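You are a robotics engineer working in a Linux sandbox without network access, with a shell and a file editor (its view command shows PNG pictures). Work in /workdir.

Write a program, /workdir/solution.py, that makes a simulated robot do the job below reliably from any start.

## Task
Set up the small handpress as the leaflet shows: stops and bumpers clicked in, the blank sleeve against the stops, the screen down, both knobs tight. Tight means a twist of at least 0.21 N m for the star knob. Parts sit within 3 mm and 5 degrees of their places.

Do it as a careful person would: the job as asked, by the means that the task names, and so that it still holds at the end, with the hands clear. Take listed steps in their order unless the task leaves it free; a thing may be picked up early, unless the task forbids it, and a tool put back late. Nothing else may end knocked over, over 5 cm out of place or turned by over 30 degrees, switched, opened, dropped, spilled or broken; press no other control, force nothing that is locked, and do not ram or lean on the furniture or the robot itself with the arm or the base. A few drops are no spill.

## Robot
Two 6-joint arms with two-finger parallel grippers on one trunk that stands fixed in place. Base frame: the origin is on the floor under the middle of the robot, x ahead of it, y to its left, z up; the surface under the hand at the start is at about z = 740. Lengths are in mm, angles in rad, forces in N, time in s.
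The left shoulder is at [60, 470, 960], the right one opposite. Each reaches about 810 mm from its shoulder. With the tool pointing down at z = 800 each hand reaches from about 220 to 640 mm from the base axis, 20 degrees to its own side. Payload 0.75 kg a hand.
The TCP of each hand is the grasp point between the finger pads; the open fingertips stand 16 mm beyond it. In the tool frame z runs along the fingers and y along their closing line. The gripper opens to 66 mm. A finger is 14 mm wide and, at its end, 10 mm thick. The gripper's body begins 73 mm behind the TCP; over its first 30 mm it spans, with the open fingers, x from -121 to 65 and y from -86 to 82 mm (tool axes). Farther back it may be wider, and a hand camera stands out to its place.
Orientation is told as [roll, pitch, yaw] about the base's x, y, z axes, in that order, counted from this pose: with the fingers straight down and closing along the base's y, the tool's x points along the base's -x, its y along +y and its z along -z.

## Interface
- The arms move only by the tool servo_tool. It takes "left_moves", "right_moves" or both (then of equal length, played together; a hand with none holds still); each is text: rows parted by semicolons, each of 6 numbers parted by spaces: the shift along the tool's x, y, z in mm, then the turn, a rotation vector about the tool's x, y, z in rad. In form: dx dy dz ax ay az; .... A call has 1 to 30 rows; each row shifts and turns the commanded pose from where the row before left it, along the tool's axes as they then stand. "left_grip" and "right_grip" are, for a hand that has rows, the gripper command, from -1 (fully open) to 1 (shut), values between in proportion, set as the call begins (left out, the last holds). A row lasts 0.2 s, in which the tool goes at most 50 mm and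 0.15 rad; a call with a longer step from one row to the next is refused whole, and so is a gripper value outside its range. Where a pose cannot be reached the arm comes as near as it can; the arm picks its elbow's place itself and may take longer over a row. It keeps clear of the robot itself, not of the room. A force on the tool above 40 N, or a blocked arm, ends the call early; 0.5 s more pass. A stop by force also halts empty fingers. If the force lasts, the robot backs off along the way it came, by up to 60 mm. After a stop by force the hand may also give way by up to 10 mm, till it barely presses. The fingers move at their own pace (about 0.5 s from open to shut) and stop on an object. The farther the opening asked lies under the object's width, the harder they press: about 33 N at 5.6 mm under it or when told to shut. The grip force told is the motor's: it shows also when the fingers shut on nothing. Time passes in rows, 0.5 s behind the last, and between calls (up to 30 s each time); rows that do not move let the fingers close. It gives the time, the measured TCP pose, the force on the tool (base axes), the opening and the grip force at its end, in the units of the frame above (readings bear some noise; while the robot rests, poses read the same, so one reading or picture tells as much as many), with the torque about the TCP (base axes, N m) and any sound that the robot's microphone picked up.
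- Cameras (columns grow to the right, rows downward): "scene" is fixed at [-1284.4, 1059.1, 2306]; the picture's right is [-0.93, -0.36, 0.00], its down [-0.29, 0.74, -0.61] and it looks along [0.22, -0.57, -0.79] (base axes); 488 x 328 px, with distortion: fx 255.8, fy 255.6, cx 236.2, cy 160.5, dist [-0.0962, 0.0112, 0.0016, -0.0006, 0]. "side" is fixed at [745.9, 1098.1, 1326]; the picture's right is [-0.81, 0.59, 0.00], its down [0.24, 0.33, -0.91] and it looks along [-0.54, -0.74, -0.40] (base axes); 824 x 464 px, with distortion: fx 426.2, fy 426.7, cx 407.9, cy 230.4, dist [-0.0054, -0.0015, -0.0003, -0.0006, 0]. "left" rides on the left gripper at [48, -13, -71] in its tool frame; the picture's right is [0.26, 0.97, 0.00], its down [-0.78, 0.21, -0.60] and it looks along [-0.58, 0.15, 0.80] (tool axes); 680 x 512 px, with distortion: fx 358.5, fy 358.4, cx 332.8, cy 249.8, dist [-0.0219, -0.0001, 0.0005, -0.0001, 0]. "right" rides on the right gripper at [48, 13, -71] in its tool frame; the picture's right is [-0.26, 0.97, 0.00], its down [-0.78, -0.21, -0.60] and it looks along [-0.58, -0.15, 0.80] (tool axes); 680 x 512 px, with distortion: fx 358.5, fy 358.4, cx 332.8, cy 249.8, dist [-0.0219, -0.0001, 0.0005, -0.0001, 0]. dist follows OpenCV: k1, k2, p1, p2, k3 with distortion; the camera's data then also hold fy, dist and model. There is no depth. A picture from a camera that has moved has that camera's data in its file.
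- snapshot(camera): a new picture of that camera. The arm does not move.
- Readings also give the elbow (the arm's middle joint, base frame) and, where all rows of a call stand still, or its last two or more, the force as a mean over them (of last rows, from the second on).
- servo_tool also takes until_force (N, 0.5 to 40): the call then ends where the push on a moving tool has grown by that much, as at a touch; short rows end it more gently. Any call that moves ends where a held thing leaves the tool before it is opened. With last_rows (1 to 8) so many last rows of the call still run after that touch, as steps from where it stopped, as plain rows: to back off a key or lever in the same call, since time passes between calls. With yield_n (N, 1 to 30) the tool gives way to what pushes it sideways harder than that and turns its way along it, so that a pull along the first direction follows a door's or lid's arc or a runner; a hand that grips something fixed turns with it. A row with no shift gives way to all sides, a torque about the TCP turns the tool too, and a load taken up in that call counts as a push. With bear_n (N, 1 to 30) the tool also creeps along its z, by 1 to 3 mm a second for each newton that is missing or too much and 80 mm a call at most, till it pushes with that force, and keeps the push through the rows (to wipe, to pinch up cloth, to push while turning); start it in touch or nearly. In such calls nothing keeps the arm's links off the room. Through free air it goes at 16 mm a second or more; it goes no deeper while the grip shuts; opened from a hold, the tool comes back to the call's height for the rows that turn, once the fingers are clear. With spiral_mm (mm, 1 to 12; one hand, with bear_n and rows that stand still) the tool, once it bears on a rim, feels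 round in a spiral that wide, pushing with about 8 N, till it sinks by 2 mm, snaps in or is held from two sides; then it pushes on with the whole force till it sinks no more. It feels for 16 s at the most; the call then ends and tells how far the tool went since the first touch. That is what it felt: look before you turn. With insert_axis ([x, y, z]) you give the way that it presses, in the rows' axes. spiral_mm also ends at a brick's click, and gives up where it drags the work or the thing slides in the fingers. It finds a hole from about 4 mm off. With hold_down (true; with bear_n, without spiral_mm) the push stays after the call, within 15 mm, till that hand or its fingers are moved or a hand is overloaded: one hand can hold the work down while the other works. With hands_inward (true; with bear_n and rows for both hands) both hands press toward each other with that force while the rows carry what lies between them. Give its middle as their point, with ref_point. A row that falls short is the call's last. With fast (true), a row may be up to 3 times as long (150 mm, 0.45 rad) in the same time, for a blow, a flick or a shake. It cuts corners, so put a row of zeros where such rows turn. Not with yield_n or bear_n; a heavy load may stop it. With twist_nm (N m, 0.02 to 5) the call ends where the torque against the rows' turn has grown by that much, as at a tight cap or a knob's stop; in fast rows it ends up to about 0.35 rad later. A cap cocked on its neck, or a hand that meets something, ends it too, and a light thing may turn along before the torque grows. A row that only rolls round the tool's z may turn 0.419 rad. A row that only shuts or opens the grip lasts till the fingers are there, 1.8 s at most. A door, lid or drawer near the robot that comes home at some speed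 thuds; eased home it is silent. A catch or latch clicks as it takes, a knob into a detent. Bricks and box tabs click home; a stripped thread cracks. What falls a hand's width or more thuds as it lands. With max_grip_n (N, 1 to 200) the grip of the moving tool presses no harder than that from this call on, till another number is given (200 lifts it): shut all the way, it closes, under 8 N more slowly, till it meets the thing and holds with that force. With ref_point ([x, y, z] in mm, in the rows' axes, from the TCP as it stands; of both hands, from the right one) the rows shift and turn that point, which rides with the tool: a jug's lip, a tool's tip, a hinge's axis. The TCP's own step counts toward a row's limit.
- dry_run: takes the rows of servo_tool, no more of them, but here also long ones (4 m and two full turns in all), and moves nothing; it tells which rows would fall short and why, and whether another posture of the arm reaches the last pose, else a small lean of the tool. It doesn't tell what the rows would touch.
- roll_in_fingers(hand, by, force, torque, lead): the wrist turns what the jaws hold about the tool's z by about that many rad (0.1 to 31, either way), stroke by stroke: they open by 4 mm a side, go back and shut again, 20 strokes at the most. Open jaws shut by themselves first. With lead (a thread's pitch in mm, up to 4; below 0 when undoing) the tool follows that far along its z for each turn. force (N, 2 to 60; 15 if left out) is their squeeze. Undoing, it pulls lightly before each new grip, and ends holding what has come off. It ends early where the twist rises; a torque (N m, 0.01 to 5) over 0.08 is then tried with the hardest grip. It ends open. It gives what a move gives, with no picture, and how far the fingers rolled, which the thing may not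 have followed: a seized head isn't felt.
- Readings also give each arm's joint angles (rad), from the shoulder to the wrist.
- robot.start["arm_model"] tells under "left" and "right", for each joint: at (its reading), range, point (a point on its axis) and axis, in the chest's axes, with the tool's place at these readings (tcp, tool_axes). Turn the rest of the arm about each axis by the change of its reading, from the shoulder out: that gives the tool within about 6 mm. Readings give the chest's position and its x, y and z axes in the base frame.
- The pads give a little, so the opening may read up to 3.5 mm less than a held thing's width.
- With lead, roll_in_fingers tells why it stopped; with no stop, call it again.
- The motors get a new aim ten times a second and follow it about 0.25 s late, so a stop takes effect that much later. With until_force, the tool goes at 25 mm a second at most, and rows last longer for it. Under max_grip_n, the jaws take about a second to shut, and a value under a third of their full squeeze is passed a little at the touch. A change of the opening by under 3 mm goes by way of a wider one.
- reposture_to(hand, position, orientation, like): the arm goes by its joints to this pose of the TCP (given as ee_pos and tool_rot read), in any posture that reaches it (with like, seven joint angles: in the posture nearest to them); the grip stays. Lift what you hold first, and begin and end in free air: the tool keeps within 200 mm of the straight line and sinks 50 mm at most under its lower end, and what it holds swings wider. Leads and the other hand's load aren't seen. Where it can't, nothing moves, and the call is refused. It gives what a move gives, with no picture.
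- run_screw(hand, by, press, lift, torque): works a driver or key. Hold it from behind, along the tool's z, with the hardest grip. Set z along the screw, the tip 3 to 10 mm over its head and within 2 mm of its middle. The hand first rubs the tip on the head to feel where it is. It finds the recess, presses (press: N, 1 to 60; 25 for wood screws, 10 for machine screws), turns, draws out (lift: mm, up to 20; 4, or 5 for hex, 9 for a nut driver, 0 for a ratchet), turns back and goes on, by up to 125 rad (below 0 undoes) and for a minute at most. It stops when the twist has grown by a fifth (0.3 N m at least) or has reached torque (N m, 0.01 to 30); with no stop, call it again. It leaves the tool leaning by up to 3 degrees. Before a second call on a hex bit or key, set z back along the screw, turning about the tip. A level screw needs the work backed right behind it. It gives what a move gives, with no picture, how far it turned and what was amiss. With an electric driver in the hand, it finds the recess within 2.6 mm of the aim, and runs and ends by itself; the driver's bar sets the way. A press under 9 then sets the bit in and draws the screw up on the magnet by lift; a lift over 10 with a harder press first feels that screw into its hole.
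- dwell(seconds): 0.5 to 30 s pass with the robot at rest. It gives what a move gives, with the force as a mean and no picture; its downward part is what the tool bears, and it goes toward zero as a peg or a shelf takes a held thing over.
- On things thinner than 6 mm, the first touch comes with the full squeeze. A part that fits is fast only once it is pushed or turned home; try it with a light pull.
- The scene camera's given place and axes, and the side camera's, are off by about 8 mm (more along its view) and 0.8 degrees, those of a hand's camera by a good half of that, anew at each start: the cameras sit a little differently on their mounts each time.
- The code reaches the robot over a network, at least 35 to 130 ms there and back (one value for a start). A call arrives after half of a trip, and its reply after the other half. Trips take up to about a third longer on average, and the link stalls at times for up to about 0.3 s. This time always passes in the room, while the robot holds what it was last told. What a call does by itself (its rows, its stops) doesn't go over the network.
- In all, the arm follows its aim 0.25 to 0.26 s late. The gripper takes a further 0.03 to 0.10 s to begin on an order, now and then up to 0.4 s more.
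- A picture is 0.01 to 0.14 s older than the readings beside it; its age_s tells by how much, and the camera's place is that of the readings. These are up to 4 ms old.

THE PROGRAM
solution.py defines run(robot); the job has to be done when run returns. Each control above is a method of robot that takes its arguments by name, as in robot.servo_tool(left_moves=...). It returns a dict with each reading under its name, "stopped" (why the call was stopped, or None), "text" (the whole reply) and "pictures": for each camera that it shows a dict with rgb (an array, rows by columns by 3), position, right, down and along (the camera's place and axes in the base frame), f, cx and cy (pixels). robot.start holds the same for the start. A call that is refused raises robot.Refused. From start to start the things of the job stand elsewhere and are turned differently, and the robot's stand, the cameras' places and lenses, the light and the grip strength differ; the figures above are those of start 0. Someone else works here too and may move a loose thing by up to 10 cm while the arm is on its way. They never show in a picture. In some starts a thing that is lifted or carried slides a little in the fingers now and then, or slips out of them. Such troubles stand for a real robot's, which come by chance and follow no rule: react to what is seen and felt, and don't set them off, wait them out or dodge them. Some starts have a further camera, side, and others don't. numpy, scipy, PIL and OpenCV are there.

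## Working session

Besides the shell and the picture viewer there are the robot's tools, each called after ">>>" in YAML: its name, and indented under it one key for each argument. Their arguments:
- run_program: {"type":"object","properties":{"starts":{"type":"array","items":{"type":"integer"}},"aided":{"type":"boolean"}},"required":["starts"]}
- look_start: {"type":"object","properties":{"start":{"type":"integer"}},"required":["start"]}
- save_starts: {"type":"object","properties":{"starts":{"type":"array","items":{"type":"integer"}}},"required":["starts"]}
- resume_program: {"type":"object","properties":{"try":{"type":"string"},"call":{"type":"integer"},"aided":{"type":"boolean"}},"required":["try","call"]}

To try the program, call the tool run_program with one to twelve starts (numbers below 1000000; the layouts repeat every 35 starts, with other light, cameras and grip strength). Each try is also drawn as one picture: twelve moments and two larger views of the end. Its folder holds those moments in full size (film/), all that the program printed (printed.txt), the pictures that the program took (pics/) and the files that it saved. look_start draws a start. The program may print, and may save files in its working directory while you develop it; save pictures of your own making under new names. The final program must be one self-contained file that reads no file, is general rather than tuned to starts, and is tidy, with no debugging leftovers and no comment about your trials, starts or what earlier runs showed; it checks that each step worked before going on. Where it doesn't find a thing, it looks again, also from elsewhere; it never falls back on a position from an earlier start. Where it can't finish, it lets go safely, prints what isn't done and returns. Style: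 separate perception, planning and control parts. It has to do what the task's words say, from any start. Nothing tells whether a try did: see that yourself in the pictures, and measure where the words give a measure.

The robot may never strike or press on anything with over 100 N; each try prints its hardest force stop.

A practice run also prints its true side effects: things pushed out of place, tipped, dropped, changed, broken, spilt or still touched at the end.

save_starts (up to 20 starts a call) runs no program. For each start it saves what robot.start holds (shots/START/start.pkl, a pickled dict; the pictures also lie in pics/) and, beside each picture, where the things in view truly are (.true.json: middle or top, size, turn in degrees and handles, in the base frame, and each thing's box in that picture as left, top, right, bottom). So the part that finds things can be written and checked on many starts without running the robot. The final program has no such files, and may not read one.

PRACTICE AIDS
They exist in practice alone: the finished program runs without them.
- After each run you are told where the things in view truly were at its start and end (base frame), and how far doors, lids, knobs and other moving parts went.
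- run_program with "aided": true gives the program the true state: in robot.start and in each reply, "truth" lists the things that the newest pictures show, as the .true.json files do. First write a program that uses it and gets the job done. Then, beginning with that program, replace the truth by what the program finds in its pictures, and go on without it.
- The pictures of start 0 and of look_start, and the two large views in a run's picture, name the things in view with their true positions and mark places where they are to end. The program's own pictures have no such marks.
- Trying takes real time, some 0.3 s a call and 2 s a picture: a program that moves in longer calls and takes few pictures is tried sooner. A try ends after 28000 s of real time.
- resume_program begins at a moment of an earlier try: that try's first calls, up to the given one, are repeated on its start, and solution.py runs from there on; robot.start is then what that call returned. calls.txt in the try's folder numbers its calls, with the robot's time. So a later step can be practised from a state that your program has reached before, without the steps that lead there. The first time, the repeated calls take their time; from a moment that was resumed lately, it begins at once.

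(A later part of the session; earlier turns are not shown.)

View /workdir/v/m.png

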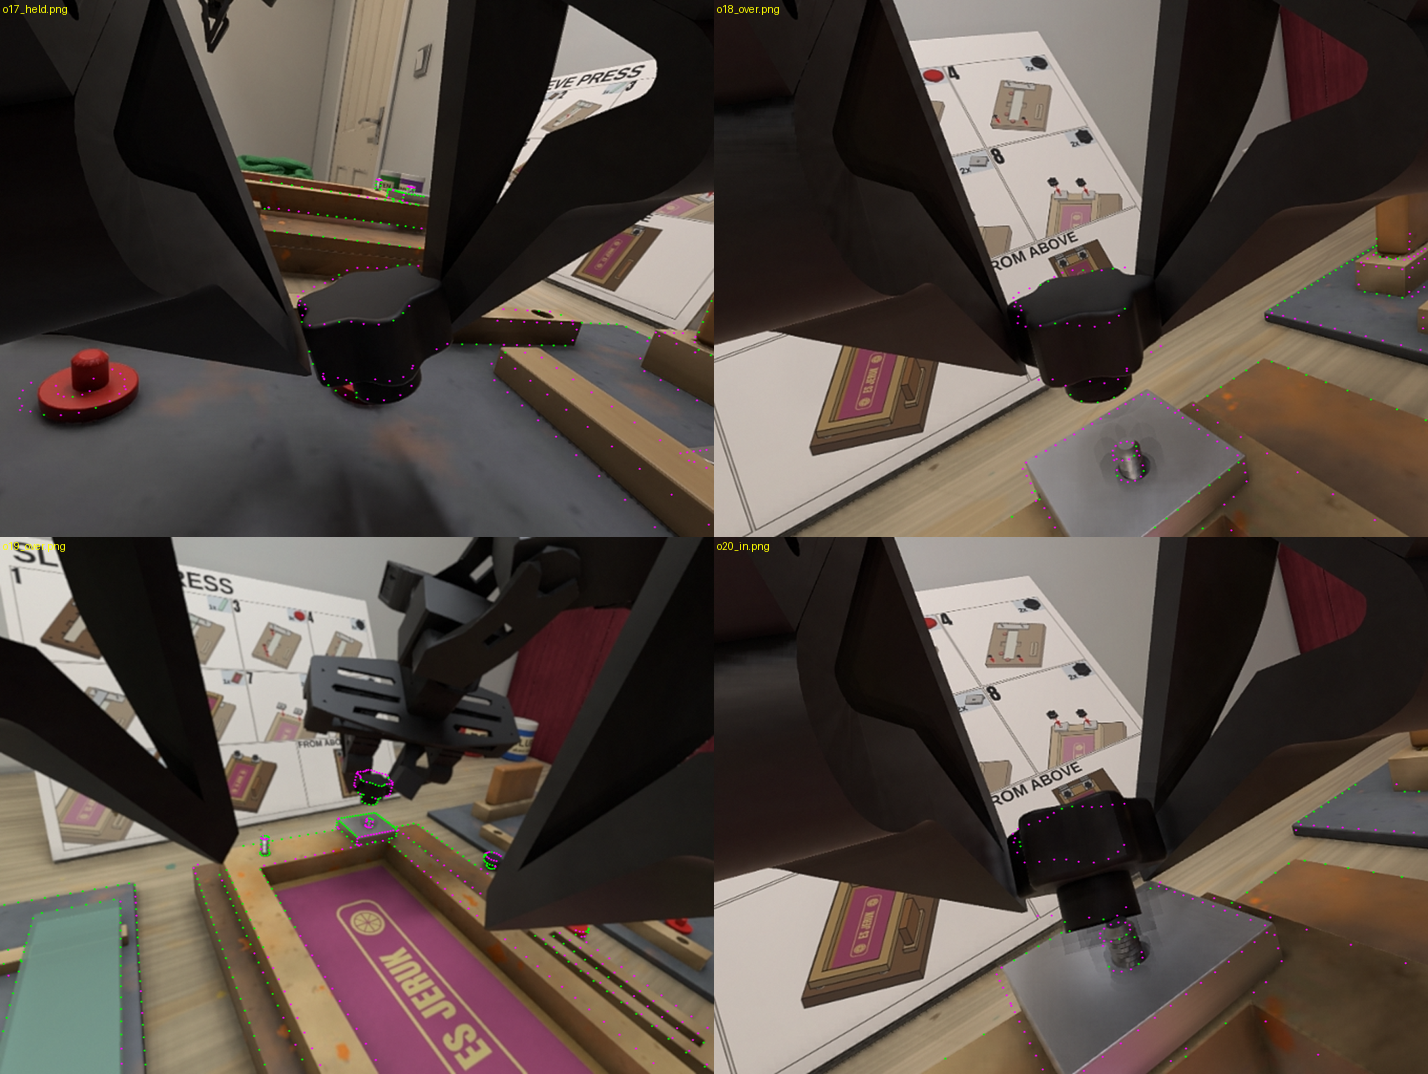

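```bash
cd /workdir && ls && wc -l src/*.py exp/*.py
```

```text
build.sh
crop.py
exp
mont.py
pics
runs
shots
solution.py
src
start0
tr.sh
v
    26 src/00_head.py
   163 src/10_geometry.py
    83 src/20_shapes.py
    17 src/21_hand.py
   118 src/22_parts.py
   165 src/30_view.py
   172 src/31_calib.py
   190 src/40_planning.py
   192 src/50_control.py
   137 src/52_moves.py
    53 exp/al.py
    14 exp/al2.py
    12 exp/an2.py
    33 exp/armerr.py
    48 exp/base0.py
    26 exp/cal1.py
     3 exp/dev.py
    30 exp/e1.py
    29 exp/e2.py
    22 exp/fing.py
    35 exp/fing2.py
    34 exp/fitp.py
    17 exp/fr.py
    21 exp/g_bed.py
    22 exp/g_jaw.py
    36 exp/g_parts.py
    17 exp/g_sq.py
    30 exp/g_tray.py
    84 exp/harness.py
   130 exp/lab.py
    14 exp/lay.py
    15 exp/pl1.py
    17 exp/pl2.py
    66 exp/sfm.py
    14 exp/stiff.py
    40 exp/sv.py
    23 exp/t1.py
    13 exp/t10.py
     4 exp/t11.py
     9 exp/t12.py
    11 exp/t13.py
    14 exp/t14.py
     8 exp/t15.py
    15 exp/t2.py
     5 exp/t3.py
    15 exp/t4.py
    29 exp/t5.py
    20 exp/t6.py
    23 exp/t7.py
    19 exp/t8.py
     9 exp/t9.py
    14 exp/tq.py
    17 exp/tq2.py
    16 exp/tq3.py
  2389 total
```

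```bash
cd /workdir && cat src/00_head.py src/10_geometry.py src/20_shapes.py src/21_hand.py src/22_parts.py
```

```text
"""Set up the sleeve handpress in the order of its leaflet.

Parts of this file: geometry and kinematics, models of the things, perception,
planning, control, and the steps of the job. Lengths are in mm, angles in rad,
and poses are 4 x 4 matrices in the base frame unless a name says otherwise.
"""
import itertools

import cv2
import numpy as np
from scipy import sparse
from scipy.sparse.linalg import spsolve
from scipy.spatial import ConvexHull, cKDTree
from scipy.spatial.transform import Rotation

cv2.setNumThreads(1)

HANDS = ("left", "right")
DEG = np.pi / 180
X, Y, Z = np.eye(3)


class Failure(Exception):
    """A step did not work out."""


# ----------------------------------------------------------------------------
# Geometry
# ----------------------------------------------------------------------------

def unit(v):
    v = np.asarray(v, float)
    return v / np.maximum(np.linalg.norm(v, axis=-1, keepdims=True), 1e-12)


def wrap(angle):
    return (angle + np.pi) % (2 * np.pi) - np.pi


def rot(vector):
    return cv2.Rodrigues(np.asarray(vector, float))[0]


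def rotvec(R):
    return Rotation.from_matrix(R[:3, :3]).as_rotvec()


def pose(p=(0, 0, 0), R=None):
    T = np.eye(4)
    T[:3, 3] = p
    if R is not None:
        T[:3, :3] = R
    return T


def level(x, y, z, yaw=0.0):
    return pose((x, y, z), rot(Z * yaw))


def inverse(T):
    return pose(-T[:3, :3].T @ T[:3, 3], T[:3, :3].T)


def carry(T, points):
    return np.asarray(points, float) @ T[:3, :3].T + T[:3, 3]


def shifted(T, shift):
    return pose(T[:3, 3] + shift, T[:3, :3])


def turned(T, vector, point):
    """T turned by a rotation vector about a point."""
    R = rot(vector)
    return pose(point + R @ (T[:3, 3] - point), R @ T[:3, :3])


def nudged(T, twist):
    """T shifted by twist[:3] and turned about its own origin by twist[3:]."""
    return pose(T[:3, 3] + twist[:3], rot(twist[3:]) @ T[:3, :3])


def twist_between(A, B):
    return np.r_[B[:3, 3] - A[:3, 3], rotvec(B[:3, :3] @ A[:3, :3].T)]


def yaw_of(T):
    return np.arctan2(T[1, 0] - T[0, 1], T[0, 0] + T[1, 1])


def tilt_of(T):
    return np.arccos(np.clip(T[2, 2], -1, 1))


def gap(A, B):
    return np.linalg.norm(A[:3, 3] - B[:3, 3])


class Convex:
    """A convex solid: the points with normals @ point <= limits."""

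    def __init__(self, corners):
        hull = ConvexHull(corners)
        planes = np.unique(np.round(hull.equations, 5), axis=0)
        self.normals, self.limits = planes[:, :3], -planes[:, 3]
        self.corners = hull.points[hull.vertices]

    def distance(self, points):
        """Height of points over the nearest face; below zero inside."""
        return (points @ self.normals.T - self.limits).max(-1)

    def hides(self, points, eye, grow=-0.2):
        """Which points does the solid cover, seen from the eye?"""
        start = self.normals @ eye - self.limits - grow
        slope = (points - eye) @ self.normals.T
        cross = -start / np.where(np.abs(slope) < 1e-9, 1e-9, slope)
        enter = np.where(slope <= -1e-9, cross, 0).max(1)
        leave = np.where(slope > -1e-9, cross, 1).min(1)
        return enter < leave


# ----------------------------------------------------------------------------
# Kinematics
# ----------------------------------------------------------------------------

class Chain:
    """A six-joint arm whose last three axes meet in the wrist."""

    JOINTS = [0, 1, 3, 4, 5, 6]

    def __init__(self, model, chest):
        T = np.eye(4)
        axes, points = [], []
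        for j in self.JOINTS:
            axis, point = np.array(model["axis"][j]), np.array(model["point"][j])
            axes.append(T[:3, :3] @ axis)
            points.append(carry(T, point))
            T = T @ turned(np.eye(4), -unit(axis) * model["at"][j], point)
        self.sign = np.sign(axes[0][2])
        self.shoulder = points[1] + chest
        self.upper = (points[2] - points[1]) * [1, 0, 1]
        self.forearm = np.linalg.norm(points[4] - points[2])
        self.hand = np.linalg.norm(carry(T, model["tcp"]) - points[4])
        self.low, self.high = np.array(model["range"])[self.JOINTS].T

    def joints(self, q):
        """Axes and points of the joints, and the tool's pose."""
        R, point, axes, points = np.eye(3), self.shoulder, [], []
        links = (0 * Z, self.upper, self.forearm * Z, 0 * Z, 0 * Z, self.hand * Z)
        for angle, axis, link in zip(q, (self.sign * Z, Y, Y, self.sign * Z, Y, self.sign * Z), links):
            axes.append(R @ axis)
            points.append(point)
            R = R @ rot(axis * angle)
            point = point + R @ link
        return np.array(axes), np.array(points), pose(point, R)

    def forward(self, q):
        return self.joints(q)[2]

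    def jacobian(self, q, point):
        """Shift of a point that rides with the tool, and its turn, per joint."""
        axes, points, _ = self.joints(q)
        return np.c_[np.cross(axes, point - points), axes].T

    def solve(self, T):
        """Joint angles with the elbow up and the wrist bent down, for one pose or many; NaN out of reach."""
        x, y, z = np.moveaxis(T[..., :3, 3] - self.hand * T[..., :3, 2] - self.shoulder, -1, 0)
        upper, kink = np.linalg.norm(self.upper), np.arctan2(self.upper[0], self.upper[2])
        cosine = (x * x + y * y + z * z - upper ** 2 - self.forearm ** 2) / (2 * upper * self.forearm)
        bend, waist = np.arccos(np.where(np.abs(cosine) <= 1, cosine, np.nan)), np.arctan2(y, x)
        lift = (np.arctan2(np.hypot(x, y), z) - kink
                - np.arctan2(self.forearm * np.sin(bend), upper + self.forearm * cosine))
        side = np.stack([-np.sin(waist), np.cos(waist), 0 * waist], -1)
        slope = (lift + bend + kink)[..., None]
        along = np.cross(side, Z) * np.sin(slope) + Z * np.cos(slope)
        M = np.stack([np.cross(side, along), side, along], -2) @ T[..., :3, :3]
        return np.stack([self.sign * waist, lift, bend + kink, self.sign * np.arctan2(M[..., 1, 2], M[..., 0, 2]),
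                         np.arccos(np.clip(M[..., 2, 2], -1, 1)),
                         self.sign * np.arctan2(M[..., 2, 1], -M[..., 2, 0])], -1)


DOWN = np.diag([-1.0, 1.0, -1.0])


def tool_axes(heading, tilt=0.0, roll=0.0):
    """Fingers down, then tilted toward the heading, then rolled about themselves."""
    return rot(Z * heading) @ rot(-Y * tilt) @ DOWN @ rot(Z * roll)


# ----------------------------------------------------------------------------
# Models of the things
# ----------------------------------------------------------------------------

def rectangle(x0, x1, y0, y1):
    return np.array([[x0, y0], [x1, y0], [x1, y1], [x0, y1]], float)


def circle(radius, centre=(0, 0), count=20):
    angles = np.arange(count) * 2 * np.pi / count
    return np.c_[np.cos(angles), np.sin(angles)] * np.reshape(radius, (-1, 1)) + centre


def raised(outline, z):
    return np.c_[outline, np.full(len(outline), float(z))]


class Shape:
    """Convex solids, and points on the edges that a camera can see on them."""

    def __init__(self, step):
        self.step = step
        self.solids = []
        self.edges = np.zeros((0, 4, 3))    # point, tangent, normals of the two faces
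        self.sharp = np.zeros(0, bool)      # the others show only as a silhouette

    def edge(self, a, b, first, second, sharp=True, count=None):
        count = count or max(1, int(round(np.linalg.norm(b - a) / self.step)))
        rows = [[a + (b - a) * (i + 0.5) / count, unit(b - a), first, second] for i in range(count)]
        self.edges = np.concatenate([self.edges, rows])
        self.sharp = np.r_[self.sharp, [sharp] * count]
        return self

    def mark(self, outline, z, facing=Z):
        """An outline that lies in a face, such as the rim of a hole."""
        points = raised(outline, z)
        for a, b in zip(points, np.roll(points, -1, 0)):
            self.edge(a, b, facing, facing)
        return self

    def solid(self, outline, z0, z1):
        self.solids.append(Convex(np.r_[raised(outline, z0), raised(outline, z1)]))
        return self

    def prism(self, outline, z0, z1, foot=True, core=None):
        """An upright prism; core is the convex part of an outline that is not convex."""
        low, high = raised(outline, z0), raised(outline, z1)
        sides = unit(np.cross(np.roll(low, -1, 0) - low, Z))
        for i, side in enumerate(sides):
            j = (i + 1) % len(sides)
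            self.edge(high[i], high[j], Z, side)
            if foot:
                self.edge(low[i], low[j], -Z, side)
            self.edge(low[j], high[j], side, sides[j], sharp=side @ sides[j] < 0.5)
        return self.solid(outline if core is None else core, z0, z1)

    def lathe(self, profile, sharp, count=20):
        """A convex turned part, given by radii and heights from below; sharp lists the rings that stand out."""
        rings = [raised(circle(radius, count=count), z) for radius, z in profile]
        faces = [unit(np.cross(np.roll(low, -1, 0) - low, high - low)) for low, high in zip(rings, rings[1:])]
        faces = [np.tile(-Z, (count, 1)), *faces, np.tile(Z, (count, 1))]
        for k, ring in enumerate(rings):
            for i in range(count):
                j = (i + 1) % count
                self.edge(ring[i], ring[j], faces[k][i], faces[k + 1][i], sharp=k in sharp)
                if k and profile[k][1] - profile[k - 1][1] > 2:
                    self.edge(rings[k - 1][j], ring[j], faces[k][i], faces[k][j], sharp=False)
        self.solids.append(Convex(np.concatenate(rings)))
        return self

    def corners(self):
        return np.concatenate([solid.corners for solid in self.solids])

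    def distance(self, points):
        return np.min([solid.distance(points) for solid in self.solids], 0)

    def facing(self, eye):
        """Which edge points are turned toward an eye, given in the shape's frame."""
        sight = unit(eye - self.edges[:, 0])
        first, second = (self.edges[:, 2] * sight).sum(1), (self.edges[:, 3] * sight).sum(1)
        return np.where(self.sharp, np.maximum(first, second) > 0.12, first * second < 0)


# A finger, with y counted outward from its pad.
FINGER = [
    Convex([[-2.4, 0, 16.6], [7.7, 0, 17.6], [-2.4, 2, 16.6], [7.7, 2, 17.6], [-14, 2.5, -15], [17, 1.5, -15],
            [-11, 14, -15], [14, 16, -15]]),
    Convex([[-14, 2.5, -15], [17, 1.5, -15], [-11, 14, -15], [14, 16, -15], [-30, 6, -60], [30, 1, -50],
            [-26, 34, -60], [26, 32, -45], [26, 1, -39]]),
    Convex([[26, 1, -39], [26, 42, -39], [28, 1, -50], [28, 56, -50], [34, 4, -62], [34, 56, -62], [34, 4, -75],
            [34, 56, -75], [-30, 6, -60], [-30, 6, -75], [-26, 56, -60], [-26, 56, -75], [14, 42, -39]]),
]
BODY = [Convex(list(itertools.product((-121, 65), (-86, 86), (-103, -73)))),
        Convex(list(itertools.product((-60, 55), (-50, 50), (-215, -103))))]
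# Corners of the line that a finger's silhouette follows in its own camera.
FINGER_LINE = np.array([[-20.13, 4.94, -33.4], [-2.27, -0.02, 16.62], [7.69, 0.36, 18.1], [12.19, 11.91, -5.9]])
FINGERTIP = np.array([2.7, 0.0, 16.5])
FULL_OPENING = 66.0


TABLE, BOARD_TOP, BED_TOP = 740.0, 748.0, 770.0

# Places on the bed, whose frame lies in the middle of its top with x toward the hinge.
RECESS = (-10.0, 25.0)
STOP_HOLES = [(75.0, 58.5), (-95.0, 58.5), (-146.6, 25.0)]
BUMPER_HOLES = [(-154.0, 89.0), (-154.0, -39.0)]
STUDS = [(139.0, 73.0), (139.0, -23.0)]
SLOT = (-60.0, -90.0)
HINGE_TOP, STUD_TOP, STEM = 6.0, 40.0, 8.0


def bed_shape():
    shape = Shape(8).prism(rectangle(-180, 180, -120, 120), -30, 0, foot=False)
    shape.solids.clear()
    shape.solid(rectangle(-180, 180, -120, 120), -30, -9)
    for block in ((-180, -136.5, -120, 120), (116.5, 180, -120, 120), (-137, -30, 50.5, 120), (10, 117, 50.5, 120),
                  (-137, -30, -120, -0.5), (10, 117, -120, -0.5), (-31, 11, 71, 120), (-31, 11, -120, -21)):
        shape.solid(rectangle(*block), -10, 0)
    half = np.array([[-126.5, 25.5], [-20, 25.5], [-20, 46], [20, 46], [20, 25.5], [126.5, 25.5]])
    shape.mark(np.r_[half, -half] + RECESS, 0)
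    for hole in STOP_HOLES:
        shape.mark(circle(4, hole, 12), 0).mark(circle(7, hole, 12), 0)
    for hole in BUMPER_HOLES:
        shape.mark(circle(5, hole, 12), 0)
    shape.prism(rectangle(-118, -2, -104, -76), 0, 12).mark(rectangle(-108, -12, -94, -86), 12)
    shape.mark(rectangle(122, 163, -50, 100), HINGE_TOP).solid(rectangle(122, 163, -50, 100), 0, HINGE_TOP)
    shape.solid(rectangle(163, 178, -50, 100), 0, 13)
    shape.step = 4
    for stud in STUDS:
        shape.prism(circle(3, stud, 12), HINGE_TOP, STUD_TOP, foot=False)
    return shape


def tray_shape():
    shape = Shape(8).prism(rectangle(-170, 170, -128, 128), -8, 0, foot=False)
    shape.prism(rectangle(-150, 90, 96, 112), 0, 12.5).prism(rectangle(18, 38, -50, 70), 0, 10)
    shape.prism(rectangle(111, 139, -46, 74), 0, 19)
    for x in (-85, 85):
        shape.prism(rectangle(x - 6, x + 6, -128, -66), 0, 10)
    return shape


def board_shape():
    shape = Shape(8).prism(rectangle(-170, 170, -130, 130), -8, 0, foot=False)
    for x in (-100, 100):
        shape.prism(rectangle(x - 6, x + 6, -120, 120), 0, 10)
    return shape


def screen_shape():
    shape = Shape(8).prism(rectangle(-160, 160, -80, 80), 0, 20).mark(rectangle(-138, 128, -58, 58), 20)
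    shape.solids.clear()
    for bar in ((-160, -138, -80, 80), (128, 160, -80, 80), (-139, 129, 58, 80), (-139, 129, -80, -58)):
        shape.solid(rectangle(*bar), 0, 20)
    shape.solid(rectangle(-139, 129, -59, 59), 0, 1)
    return shape.mark(circle(3.8, (144, 48), 10), 20).mark(circle(3.8, (144, -48), 10), 20)


def peg_shape(head, height, stem):
    shape = Shape(3).lathe([(head, 0), (head, height - 0.8), (head - 0.7, height)], (0, 2))
    return shape.lathe([(stem - 0.8, -STEM), (stem, 0.8 - STEM), (stem, 0)], (0, 2), 12)


def knob_shape():
    star = circle(14.6 + 1.74 * np.cos(np.arange(36) * np.pi / 3), count=36)
    return Shape(3).prism(star, 11, 23, core=circle(14.6, count=12)).prism(circle(7.5, count=12), 0, 11)


def jaw_shape():
    shape = Shape(3).prism(rectangle(-15, 21.3, -21, 21), 0, 8).prism(rectangle(17.6, 21.3, -21, 21), -8, 0)
    return shape.mark(circle(3.4, count=12), 8)


def squeegee_shape():
    return Shape(5).prism(rectangle(-45, 45, -9, 9), 18, 73).prism(rectangle(-47, 47, -3, 3), 0, 18)


class Kind:
    """A sort of thing: its shape, and how many turns about its z leave it the same (0: any)."""

    def __init__(self, name, shape, fold=1):
        self.name, self.shape, self.fold = name, shape, fold

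    def twins(self, T):
        """The poses that cannot be told from T."""
        count = self.fold or 24
        return [T @ level(0, 0, 0, 2 * np.pi * k / count) for k in range(count)]


BED = Kind("bed", bed_shape())
TRAY = Kind("tray", tray_shape())
BOARD = Kind("board", board_shape(), 2)
PLATEN = Kind("platen", Shape(8).prism(rectangle(-126, 126, -25, 25), 0, 9), 2)
STOP = Kind("stop", peg_shape(11, 5, 3.9), 0)
BUMPER = Kind("bumper", peg_shape(10, 6, 4.8), 0)
SLEEVE = Kind("sleeve", Shape(8).prism(rectangle(-125, 125, -22, 22), 0, 3, foot=False), 2)
SCREEN = Kind("screen", screen_shape())
JAW = Kind("jaw", jaw_shape())
KNOB = Kind("knob", knob_shape(), 6)
SQUEEGEE = Kind("squeegee", squeegee_shape(), 2)


class Thing:
    """One thing on the table or in a hand."""

    def __init__(self, kind, T):
        self.kind, self.pose = kind, T
        self.seat = None    # its pose in the bed's frame, once it is fitted

    @property
    def shape(self):
        return self.kind.shape

    @property
    def place(self):
        return self.pose[:3, 3]
```

```bash
cd /workdir && cat src/30_view.py src/31_calib.py
```

```text
# ----------------------------------------------------------------------------
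# Perception: pictures and edges
# ----------------------------------------------------------------------------

def sample(image, pixels):
    """Interpolated values of an image at an array of pixel positions."""
    flat = pixels.reshape(-1, pixels.shape[-2], 2).astype(np.float32)
    values = cv2.remap(image, flat, None, cv2.INTER_LINEAR, borderMode=cv2.BORDER_REPLICATE)
    return values.reshape(pixels.shape[:-1] + image.shape[2:]).astype(np.float32)


def colour_step(difference, mean):
    """Size of a change of colour, relative to the brightness at which it happens."""
    grey = difference.mean(-1)
    tint = difference - grey[..., None]
    return np.sqrt(grey ** 2 + (tint ** 2).sum(-1)) / (mean.mean(-1) + 25)


class View:
    """A picture of a hand camera, with the pose from which it was taken."""

    def __init__(self, eye, picture, q, opening):
        self.eye, self.q, self.opening = eye, q, opening
        self.rgb = np.ascontiguousarray(picture["rgb"][:, :, :3])
        self.K = np.array([[picture["f"], 0, picture["cx"] - 0.5],
                           [0, picture.get("fy", picture["f"]), picture["cy"] - 0.5], [0, 0, 1]])
        self.dist = np.asarray(picture.get("dist", np.zeros(5)), float)
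        self.pose = eye.tool(q) @ eye.mount
        self.mask = None

    @property
    def origin(self):
        return self.pose[:3, 3]

    @property
    def tool(self):
        return self.pose @ inverse(self.eye.mount)

    def pixels(self, local):
        """Pixels of points given in the camera's frame."""
        depth = np.maximum(local[..., 2], 1.0)
        x, y = local[..., 0] / depth, local[..., 1] / depth
        k1, k2, p1, p2, _ = self.dist
        r2 = np.minimum(x * x + y * y, 3.0)
        radial = 1 + r2 * (k1 + k2 * r2)
        u = x * radial + 2 * p1 * x * y + p2 * (r2 + 2 * x * x)
        v = y * radial + p1 * (r2 + 2 * y * y) + 2 * p2 * x * y
        return np.stack([self.K[0, 0] * u + self.K[0, 2], self.K[1, 1] * v + self.K[1, 2]], -1)

    def project(self, points):
        return self.pixels((points - self.origin) @ self.pose[:3, :3])

    def slopes(self, points):
        """Change of each point's pixel with its place (n x 2 x 3)."""
        return np.stack([self.project(points + 0.05 * a) - self.project(points - 0.05 * a)
                         for a in (X, Y, Z)], -1) * 10

    def rays(self, pixels):
        flat = cv2.undistortPoints(np.asarray(pixels, float).reshape(-1, 1, 2), self.K, self.dist)[:, 0]
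        return unit(np.c_[flat, np.ones(len(flat))] @ self.pose[:3, :3].T)

    def on_plane(self, pixels, z):
        rays = self.rays(pixels)
        return self.origin + rays * ((z - self.origin[2]) / np.minimum(rays[:, 2:], -1e-3))

    def free(self):
        """The pixels that the fingers leave free."""
        if self.mask is None:
            self.mask = np.full(self.rgb.shape[:2], 255, np.uint8)
            to_camera = inverse(self.eye.mount)
            for side, solid in itertools.product((1, -1), FINGER):
                corners = carry(to_camera, (solid.corners + Y * self.opening / 2) * [1, side, 1])
                cuts = [a + (b - a) * (a[2] - 8) / (a[2] - b[2])
                        for a in corners[corners[:, 2] > 8] for b in corners[corners[:, 2] <= 8]]
                hull = cv2.convexHull(self.pixels(np.array([*corners[corners[:, 2] > 8], *cuts])).astype(np.int32))
                cv2.fillConvexPoly(self.mask, hull, 0)
            self.mask = cv2.erode(self.mask, np.ones((5, 5), np.uint8), borderValue=0,
                                  borderType=cv2.BORDER_CONSTANT)
        return self.mask

    def shows(self, points):
        pixels = np.round(self.project(points)).astype(int)
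        height, width = self.rgb.shape[:2]
        u, v = np.clip(pixels[..., 0], 0, width - 1), np.clip(pixels[..., 1], 0, height - 1)
        return (self.free()[v, u] > 0) & ((points - self.origin) @ self.pose[:3, 2] > 20)


class Edges:
    """The edge points of a posed shape that one view shows."""

    def __init__(self, view, shape, T, others=()):
        eye = carry(inverse(T), view.origin)
        points = carry(T, shape.edges[:, 0])
        index = np.flatnonzero(shape.facing(eye) & view.shows(points))
        for other, S in [(shape, T), *others]:
            local, eye = carry(inverse(S), points), carry(inverse(S), view.origin)
            for solid in other.solids:
                if len(index):
                    index = index[~solid.hides(local[index], eye, -0.2 if other is shape else 0.0)]
        self.view, self.index, self.points = view, index, points[index]
        self.pixels = view.project(self.points)
        slopes = view.slopes(self.points)
        self.along = unit(np.einsum("nij,nj->ni", slopes, shape.edges[index, 1] @ T[:3, :3].T))
        self.across = self.along[:, ::-1] * [1, -1]
        self.slopes = np.einsum("ni,nij->nj", self.across, slopes)

    def contrast(self, reach):
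        """Offsets across the edges, and how strong an edge the picture has at each."""
        offsets = np.arange(-reach - 2, reach + 3.0)
        line = self.pixels[:, None] + self.across[:, None] * offsets[:, None]
        left, middle, right = (sample(self.view.rgb, line + k * self.along[:, None]) for k in (-1.5, 0, 1.5))
        mean = (left + middle + right) / 3
        across = colour_step(mean[:, 2:] - mean[:, :-2], mean[:, 1:-1])
        along = colour_step(right - left, mean)[:, 1:-1] / 1.5
        return offsets[1:-1], np.maximum(across - 0.7 * along, 0)

    def search(self, reach):
        """Per point: how many pixels away the likeliest edge lies, and its weight."""
        if not len(self.index):
            return np.zeros(0), np.zeros(0)
        offsets, strength = self.contrast(reach)
        before, at, after = strength[:, :-2], strength[:, 1:-1], strength[:, 2:]
        merit = np.sqrt(at) * (at >= before) * (at >= after) * np.exp(-0.7 * (offsets[1:-1] / reach) ** 2)
        n, k = np.arange(len(merit)), merit.argmax(1)
        a, b, c = before[n, k], at[n, k], after[n, k]
        found = offsets[k + 1] + np.clip(0.5 * (a - c) / np.minimum(a - 2 * b + c, -1e-6), -0.5, 0.5)
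        return found, np.clip((b - 0.02) / 0.08, 0, 1) * (merit[n, k] > 0)

    def support(self):
        """Per point, from 0 to 1: does the picture have an edge right there?"""
        found, weight = self.search(2)
        return weight * np.exp(-0.5 * (found / 0.9) ** 2)

    def rows(self, about):
        """Change of each offset with a twist of the shape about a point."""
        return np.c_[self.slopes, np.cross(self.points - about, self.slopes)]


def robust_solve(rows, found, weight, scale, stiffness, pull):
    """The step x that best meets rows @ x = found and stays near pull, with few false edges heeded."""
    step = np.zeros(rows.shape[1])
    for width in (3 * scale, 1.5 * scale, scale, scale):
        w = weight / (1 + ((rows @ step - found) / width) ** 2) ** 2 / max(1.0, scale) ** 2
        step = np.linalg.solve(rows.T @ (rows * w[:, None]) + np.diag(stiffness),
                               rows.T @ (w * found) + stiffness * pull)
    return step


def fit_shape(shape, T, views, slack, others=(), reaches=(6, 4, 2, 2)):
    """Move a shape onto its edges; slack is how far its shift and turn are trusted, per axis."""
    start, stiffness = T, 1 / np.asarray(slack, float) ** 2
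    for reach in reaches:
        seen = [Edges(view, shape, T, others) for view in views]
        found, weight = np.concatenate([edges.search(reach) for edges in seen], 1)
        rows = np.concatenate([edges.rows(T[:3, 3]) for edges in seen])
        T = nudged(T, robust_solve(rows, found, weight, 0.4 * reach, stiffness, twist_between(T, start)))
    return T


def agreement(shape, T, views, others=()):
    """The share of a shape's edges that the views confirm, and how many points tell so."""
    support = np.concatenate([Edges(view, shape, T, others).support() for view in views])
    return support.sum() / (len(support) + 8), len(support)


# ----------------------------------------------------------------------------
# Perception: where the hands and their cameras truly are
# ----------------------------------------------------------------------------

def camera_pose(picture):
    axes = Rotation.from_matrix(np.c_[picture["right"], picture["down"], picture["along"]]).as_matrix()
    return pose(picture["position"], axes)


class Eye:
    """An arm as it truly is: the offsets of its joints and the seat of its camera."""

    def __init__(self, chain, picture, q):
        self.chain = chain
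        self.offsets = np.zeros(6)
        self.mount = inverse(chain.forward(q)) @ camera_pose(picture)
        self.mount_prior = self.mount

    def tool(self, q):
        return self.chain.forward(q + self.offsets)

    def seat(self, views):
        """Find the camera's place from the open fingers, which stand still in its pictures."""
        view = views[0]
        grey = np.sort([cv2.cvtColor(v.rgb, cv2.COLOR_RGB2GRAY) for v in views], 0)[-2:].mean(0)
        bright = np.log(grey.astype(np.float32) + 15)
        line = np.concatenate([np.linspace(a, b, n + 2)[1:-1] for a, b, n in
                               zip(FINGER_LINE, FINGER_LINE[1:], (20, 5, 16))])
        ahead = np.repeat(unit(np.diff(FINGER_LINE, axis=0)), (20, 5, 16), 0)
        points = np.concatenate([(line + Y * view.opening / 2) * [1, s, 1] for s in (1, -1)])
        tangents = np.concatenate([ahead * [s, 1, s] for s in (1, -1)])
        R, origin = self.mount[:3, :3], self.mount[:3, 3]

        def pixels(shift):
            return view.pixels((points - origin - shift) @ R)

        outward = unit(pixels(-0.1 * tangents) - pixels(0 * Z))[:, ::-1] * [1, -1]
        best = np.zeros(3)
        for step, width, span in ((1.5, 7, 9), (0.5, 3, 4), (0.15, 1.5, 4), (0.05, 1.2, 3)):
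            grid = best + step * (np.indices([2 * span + 1] * 3).reshape(3, -1).T - span) @ R.T
            places = pixels(grid[:, None])
            soft = cv2.GaussianBlur(bright if step > 0.2 else grey.astype(np.float32) / 100, (0, 0), width / 2)
            rise = sample(soft, places + width * outward / 2) - sample(soft, places - width * outward / 2)
            best = grid[rise.mean(1).argmax()]
        self.mount = self.mount_prior = shifted(self.mount, best)
        for v in views:
            v.pose, v.mask = self.tool(v.q) @ self.mount, None


def find_tracks(views, height):
    """Spots of texture that show in several views: rough places, and (view, spot, u, v) rows."""
    sift, clahe = cv2.SIFT_create(1500, contrastThreshold=0.012), cv2.createCLAHE(2, (4, 4))
    features = []
    for view in views:
        keys, codes = sift.detectAndCompute(clahe.apply(cv2.cvtColor(view.rgb, cv2.COLOR_RGB2GRAY)),
                                            cv2.erode(view.free(), np.ones((11, 11), np.uint8)))
        if not keys:
            raise Failure("a camera shows nothing")
        pixels = np.array([key.pt for key in keys]) - 0.25
        places = view.on_plane(pixels, height)
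        near = np.linalg.norm(places - view.origin, axis=1) < 560
        local = view.rays(pixels) @ view.pose[:3, :3]
        features.append((pixels[near], np.sqrt(codes / codes.sum(1, keepdims=True))[near],
                         places[near].astype(np.float32), (local[:, :2] / local[:, 2:])[near]))
    parent = {}

    def root(item):
        while parent.setdefault(item, item) != item:
            item = parent[item]
        return item

    for (i, a), (j, b) in itertools.combinations(enumerate(features), 2):
        close = np.maximum(*(np.abs(a[2][:, None, k] - b[2][:, k]) for k in (0, 1))) < 80
        ours, theirs = np.flatnonzero(close.any(1)), np.flatnonzero(close.any(0))
        if min(len(ours), len(theirs)) < 40:
            continue
        alike = (a[1][ours] @ b[1][theirs].T) * close[np.ix_(ours, theirs)]
        match, mutual, n = alike.argmax(1), alike.argmax(0), np.arange(len(ours))
        best = alike[n, match]
        alike[n, match] = 0
        good = (1 - best < 0.65 * np.minimum(1 - alike.max(1), 0.25)) & (mutual[match] == n)
        ours, theirs = ours[good], theirs[match[good]]
        if len(ours) < 12:
            continue
        _, fits = cv2.findEssentialMat(a[3][ours], b[3][theirs], np.eye(3), cv2.RANSAC, 0.99, 0.003, 150)
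        if fits is not None and fits.sum() >= 10:
            for k, m in zip(ours[fits[:, 0] > 0], theirs[fits[:, 0] > 0]):
                parent[root((i, k))] = root((j, m))
    tracks = {}
    for item in list(parent):
        tracks.setdefault(root(item), []).append(item)
    tracks = [t for t in tracks.values() if len(t) >= 3 and len({i for i, _ in t}) == len(t)]
    if len(tracks) < 60:
        raise Failure("the pictures share too little to find the arms' true poses")
    places = np.array([np.mean([features[i][2][k] for i, k in t], 0) for t in tracks], float)
    return places, np.array([[i, n, *features[i][0][k]] for n, t in enumerate(tracks) for i, k in t])


class Bundle:
    """Joint offsets, camera seats, views and texture spots, adjusted together."""

    SCATTER = np.array([0.6] * 3 + [0.002] * 3)     # of a view about what the joints tell
    OFFSETS = np.array([0.02, 0.012, 0.015, 0.05, 0.05, 0.05])
    SEAT = np.array([0.4] * 3 + [0.006] * 3)

    def __init__(self, views, height):
        self.views = list(views)
        self.eyes = list(dict.fromkeys(view.eye for view in views))
        self.spots, self.sightings = find_tracks(views, height)
        self.error = np.inf

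    def adjust(self, scales, shape=None, T=None, others=()):
        """Returns the refined pose T of a level shape, if one is given."""
        for scale in scales:
            eyes_at = 6 * len(self.views)
            shape_at = eyes_at + 12 * len(self.eyes)
            spots_at = shape_at + 6
            blocks = []     # rows, their columns, and what they should come to

            def add(rows, columns, target):
                blocks.append((rows, np.broadcast_to(columns, rows.shape), target))

            errors = []
            for i, view in enumerate(self.views):
                own, eye = 6 * i + np.arange(6), view.eye
                sightings = self.sightings[self.sightings[:, 0] == i]
                index = sightings[:, 1].astype(int)
                points = self.spots[index]
                miss, slopes = sightings[:, 2:] - view.project(points), view.slopes(points)
                errors.append(np.linalg.norm(miss, axis=1))
                weight = 2 / np.sqrt(1 + (errors[-1] / scale) ** 2)
                columns = np.c_[np.tile(own, (len(index), 1)), spots_at + 3 * index[:, None] + np.arange(3)]
                for k in (0, 1):
                    rows = np.c_[-slopes[:, k], -np.cross(points - view.origin, slopes[:, k]), slopes[:, k]]
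                    add(rows * weight[:, None], columns, miss[:, k] * weight)
                if shape is not None:
                    edges = Edges(view, shape, T, others)
                    found, weight = edges.search(max(2, round(2 * scale)))
                    weight = np.sqrt(weight) / (1 + (found / (1.5 * scale)) ** 2)
                    add(np.c_[-edges.rows(view.origin), edges.rows(T[:3, 3])] * weight[:, None],
                        np.r_[own, shape_at + np.arange(6)], found * weight)
                tool = eye.tool(view.q)
                told, R = tool @ eye.mount, tool[:3, :3]
                seat = np.block([[R, np.cross(R.T, told[:3, 3] - carry(tool, FINGERTIP)).T], [0 * R, R]])
                rows = np.c_[np.eye(6), -eye.chain.jacobian(view.q + eye.offsets, told[:3, 3]), -seat]
                add(rows / self.SCATTER[:, None], np.r_[own, eyes_at + 12 * self.eyes.index(eye) + np.arange(12)],
                    twist_between(view.pose, told) / self.SCATTER)
            for i, eye in enumerate(self.eyes):
                back = eye.mount_prior @ inverse(eye.mount)
                slack = np.r_[self.OFFSETS, self.SEAT]
                add(1 / slack[:, None], eyes_at + 12 * i + np.arange(12)[:, None],
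                    np.r_[-eye.offsets, carry(back, FINGERTIP) - FINGERTIP, rotvec(back)] / slack)
            damping = np.r_[[0.01] * 3, 1e5, 1e5, 1, np.full(self.spots.size, 0.01)]
            add(damping[:, None], shape_at + np.arange(len(damping))[:, None], 0 * damping)
            widths = np.concatenate([np.full(len(rows), rows.shape[1]) for rows, _, _ in blocks])
            A = sparse.csr_matrix((np.concatenate([b[0].ravel() for b in blocks]),
                                   np.concatenate([b[1].ravel() for b in blocks]), np.r_[0, widths.cumsum()]))
            step = spsolve((A.T @ A).tocsc(), A.T @ np.concatenate([b[2] for b in blocks]),
                           permc_spec="MMD_AT_PLUS_A")
            for i, view in enumerate(self.views):
                view.pose = nudged(view.pose, step[6 * i:6 * i + 6])
            for i, eye in enumerate(self.eyes):
                offsets, shift, turn = np.split(step[eyes_at + 12 * i:][:12], [6, 9])
                eye.offsets = eye.offsets + offsets
                eye.mount = shifted(turned(eye.mount, turn, FINGERTIP), shift)
            if shape is not None:
                T = nudged(T, step[shape_at:spots_at])
            self.spots = self.spots + step[spots_at:].reshape(-1, 3)
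            self.error = np.median(np.concatenate(errors))
        return T
```

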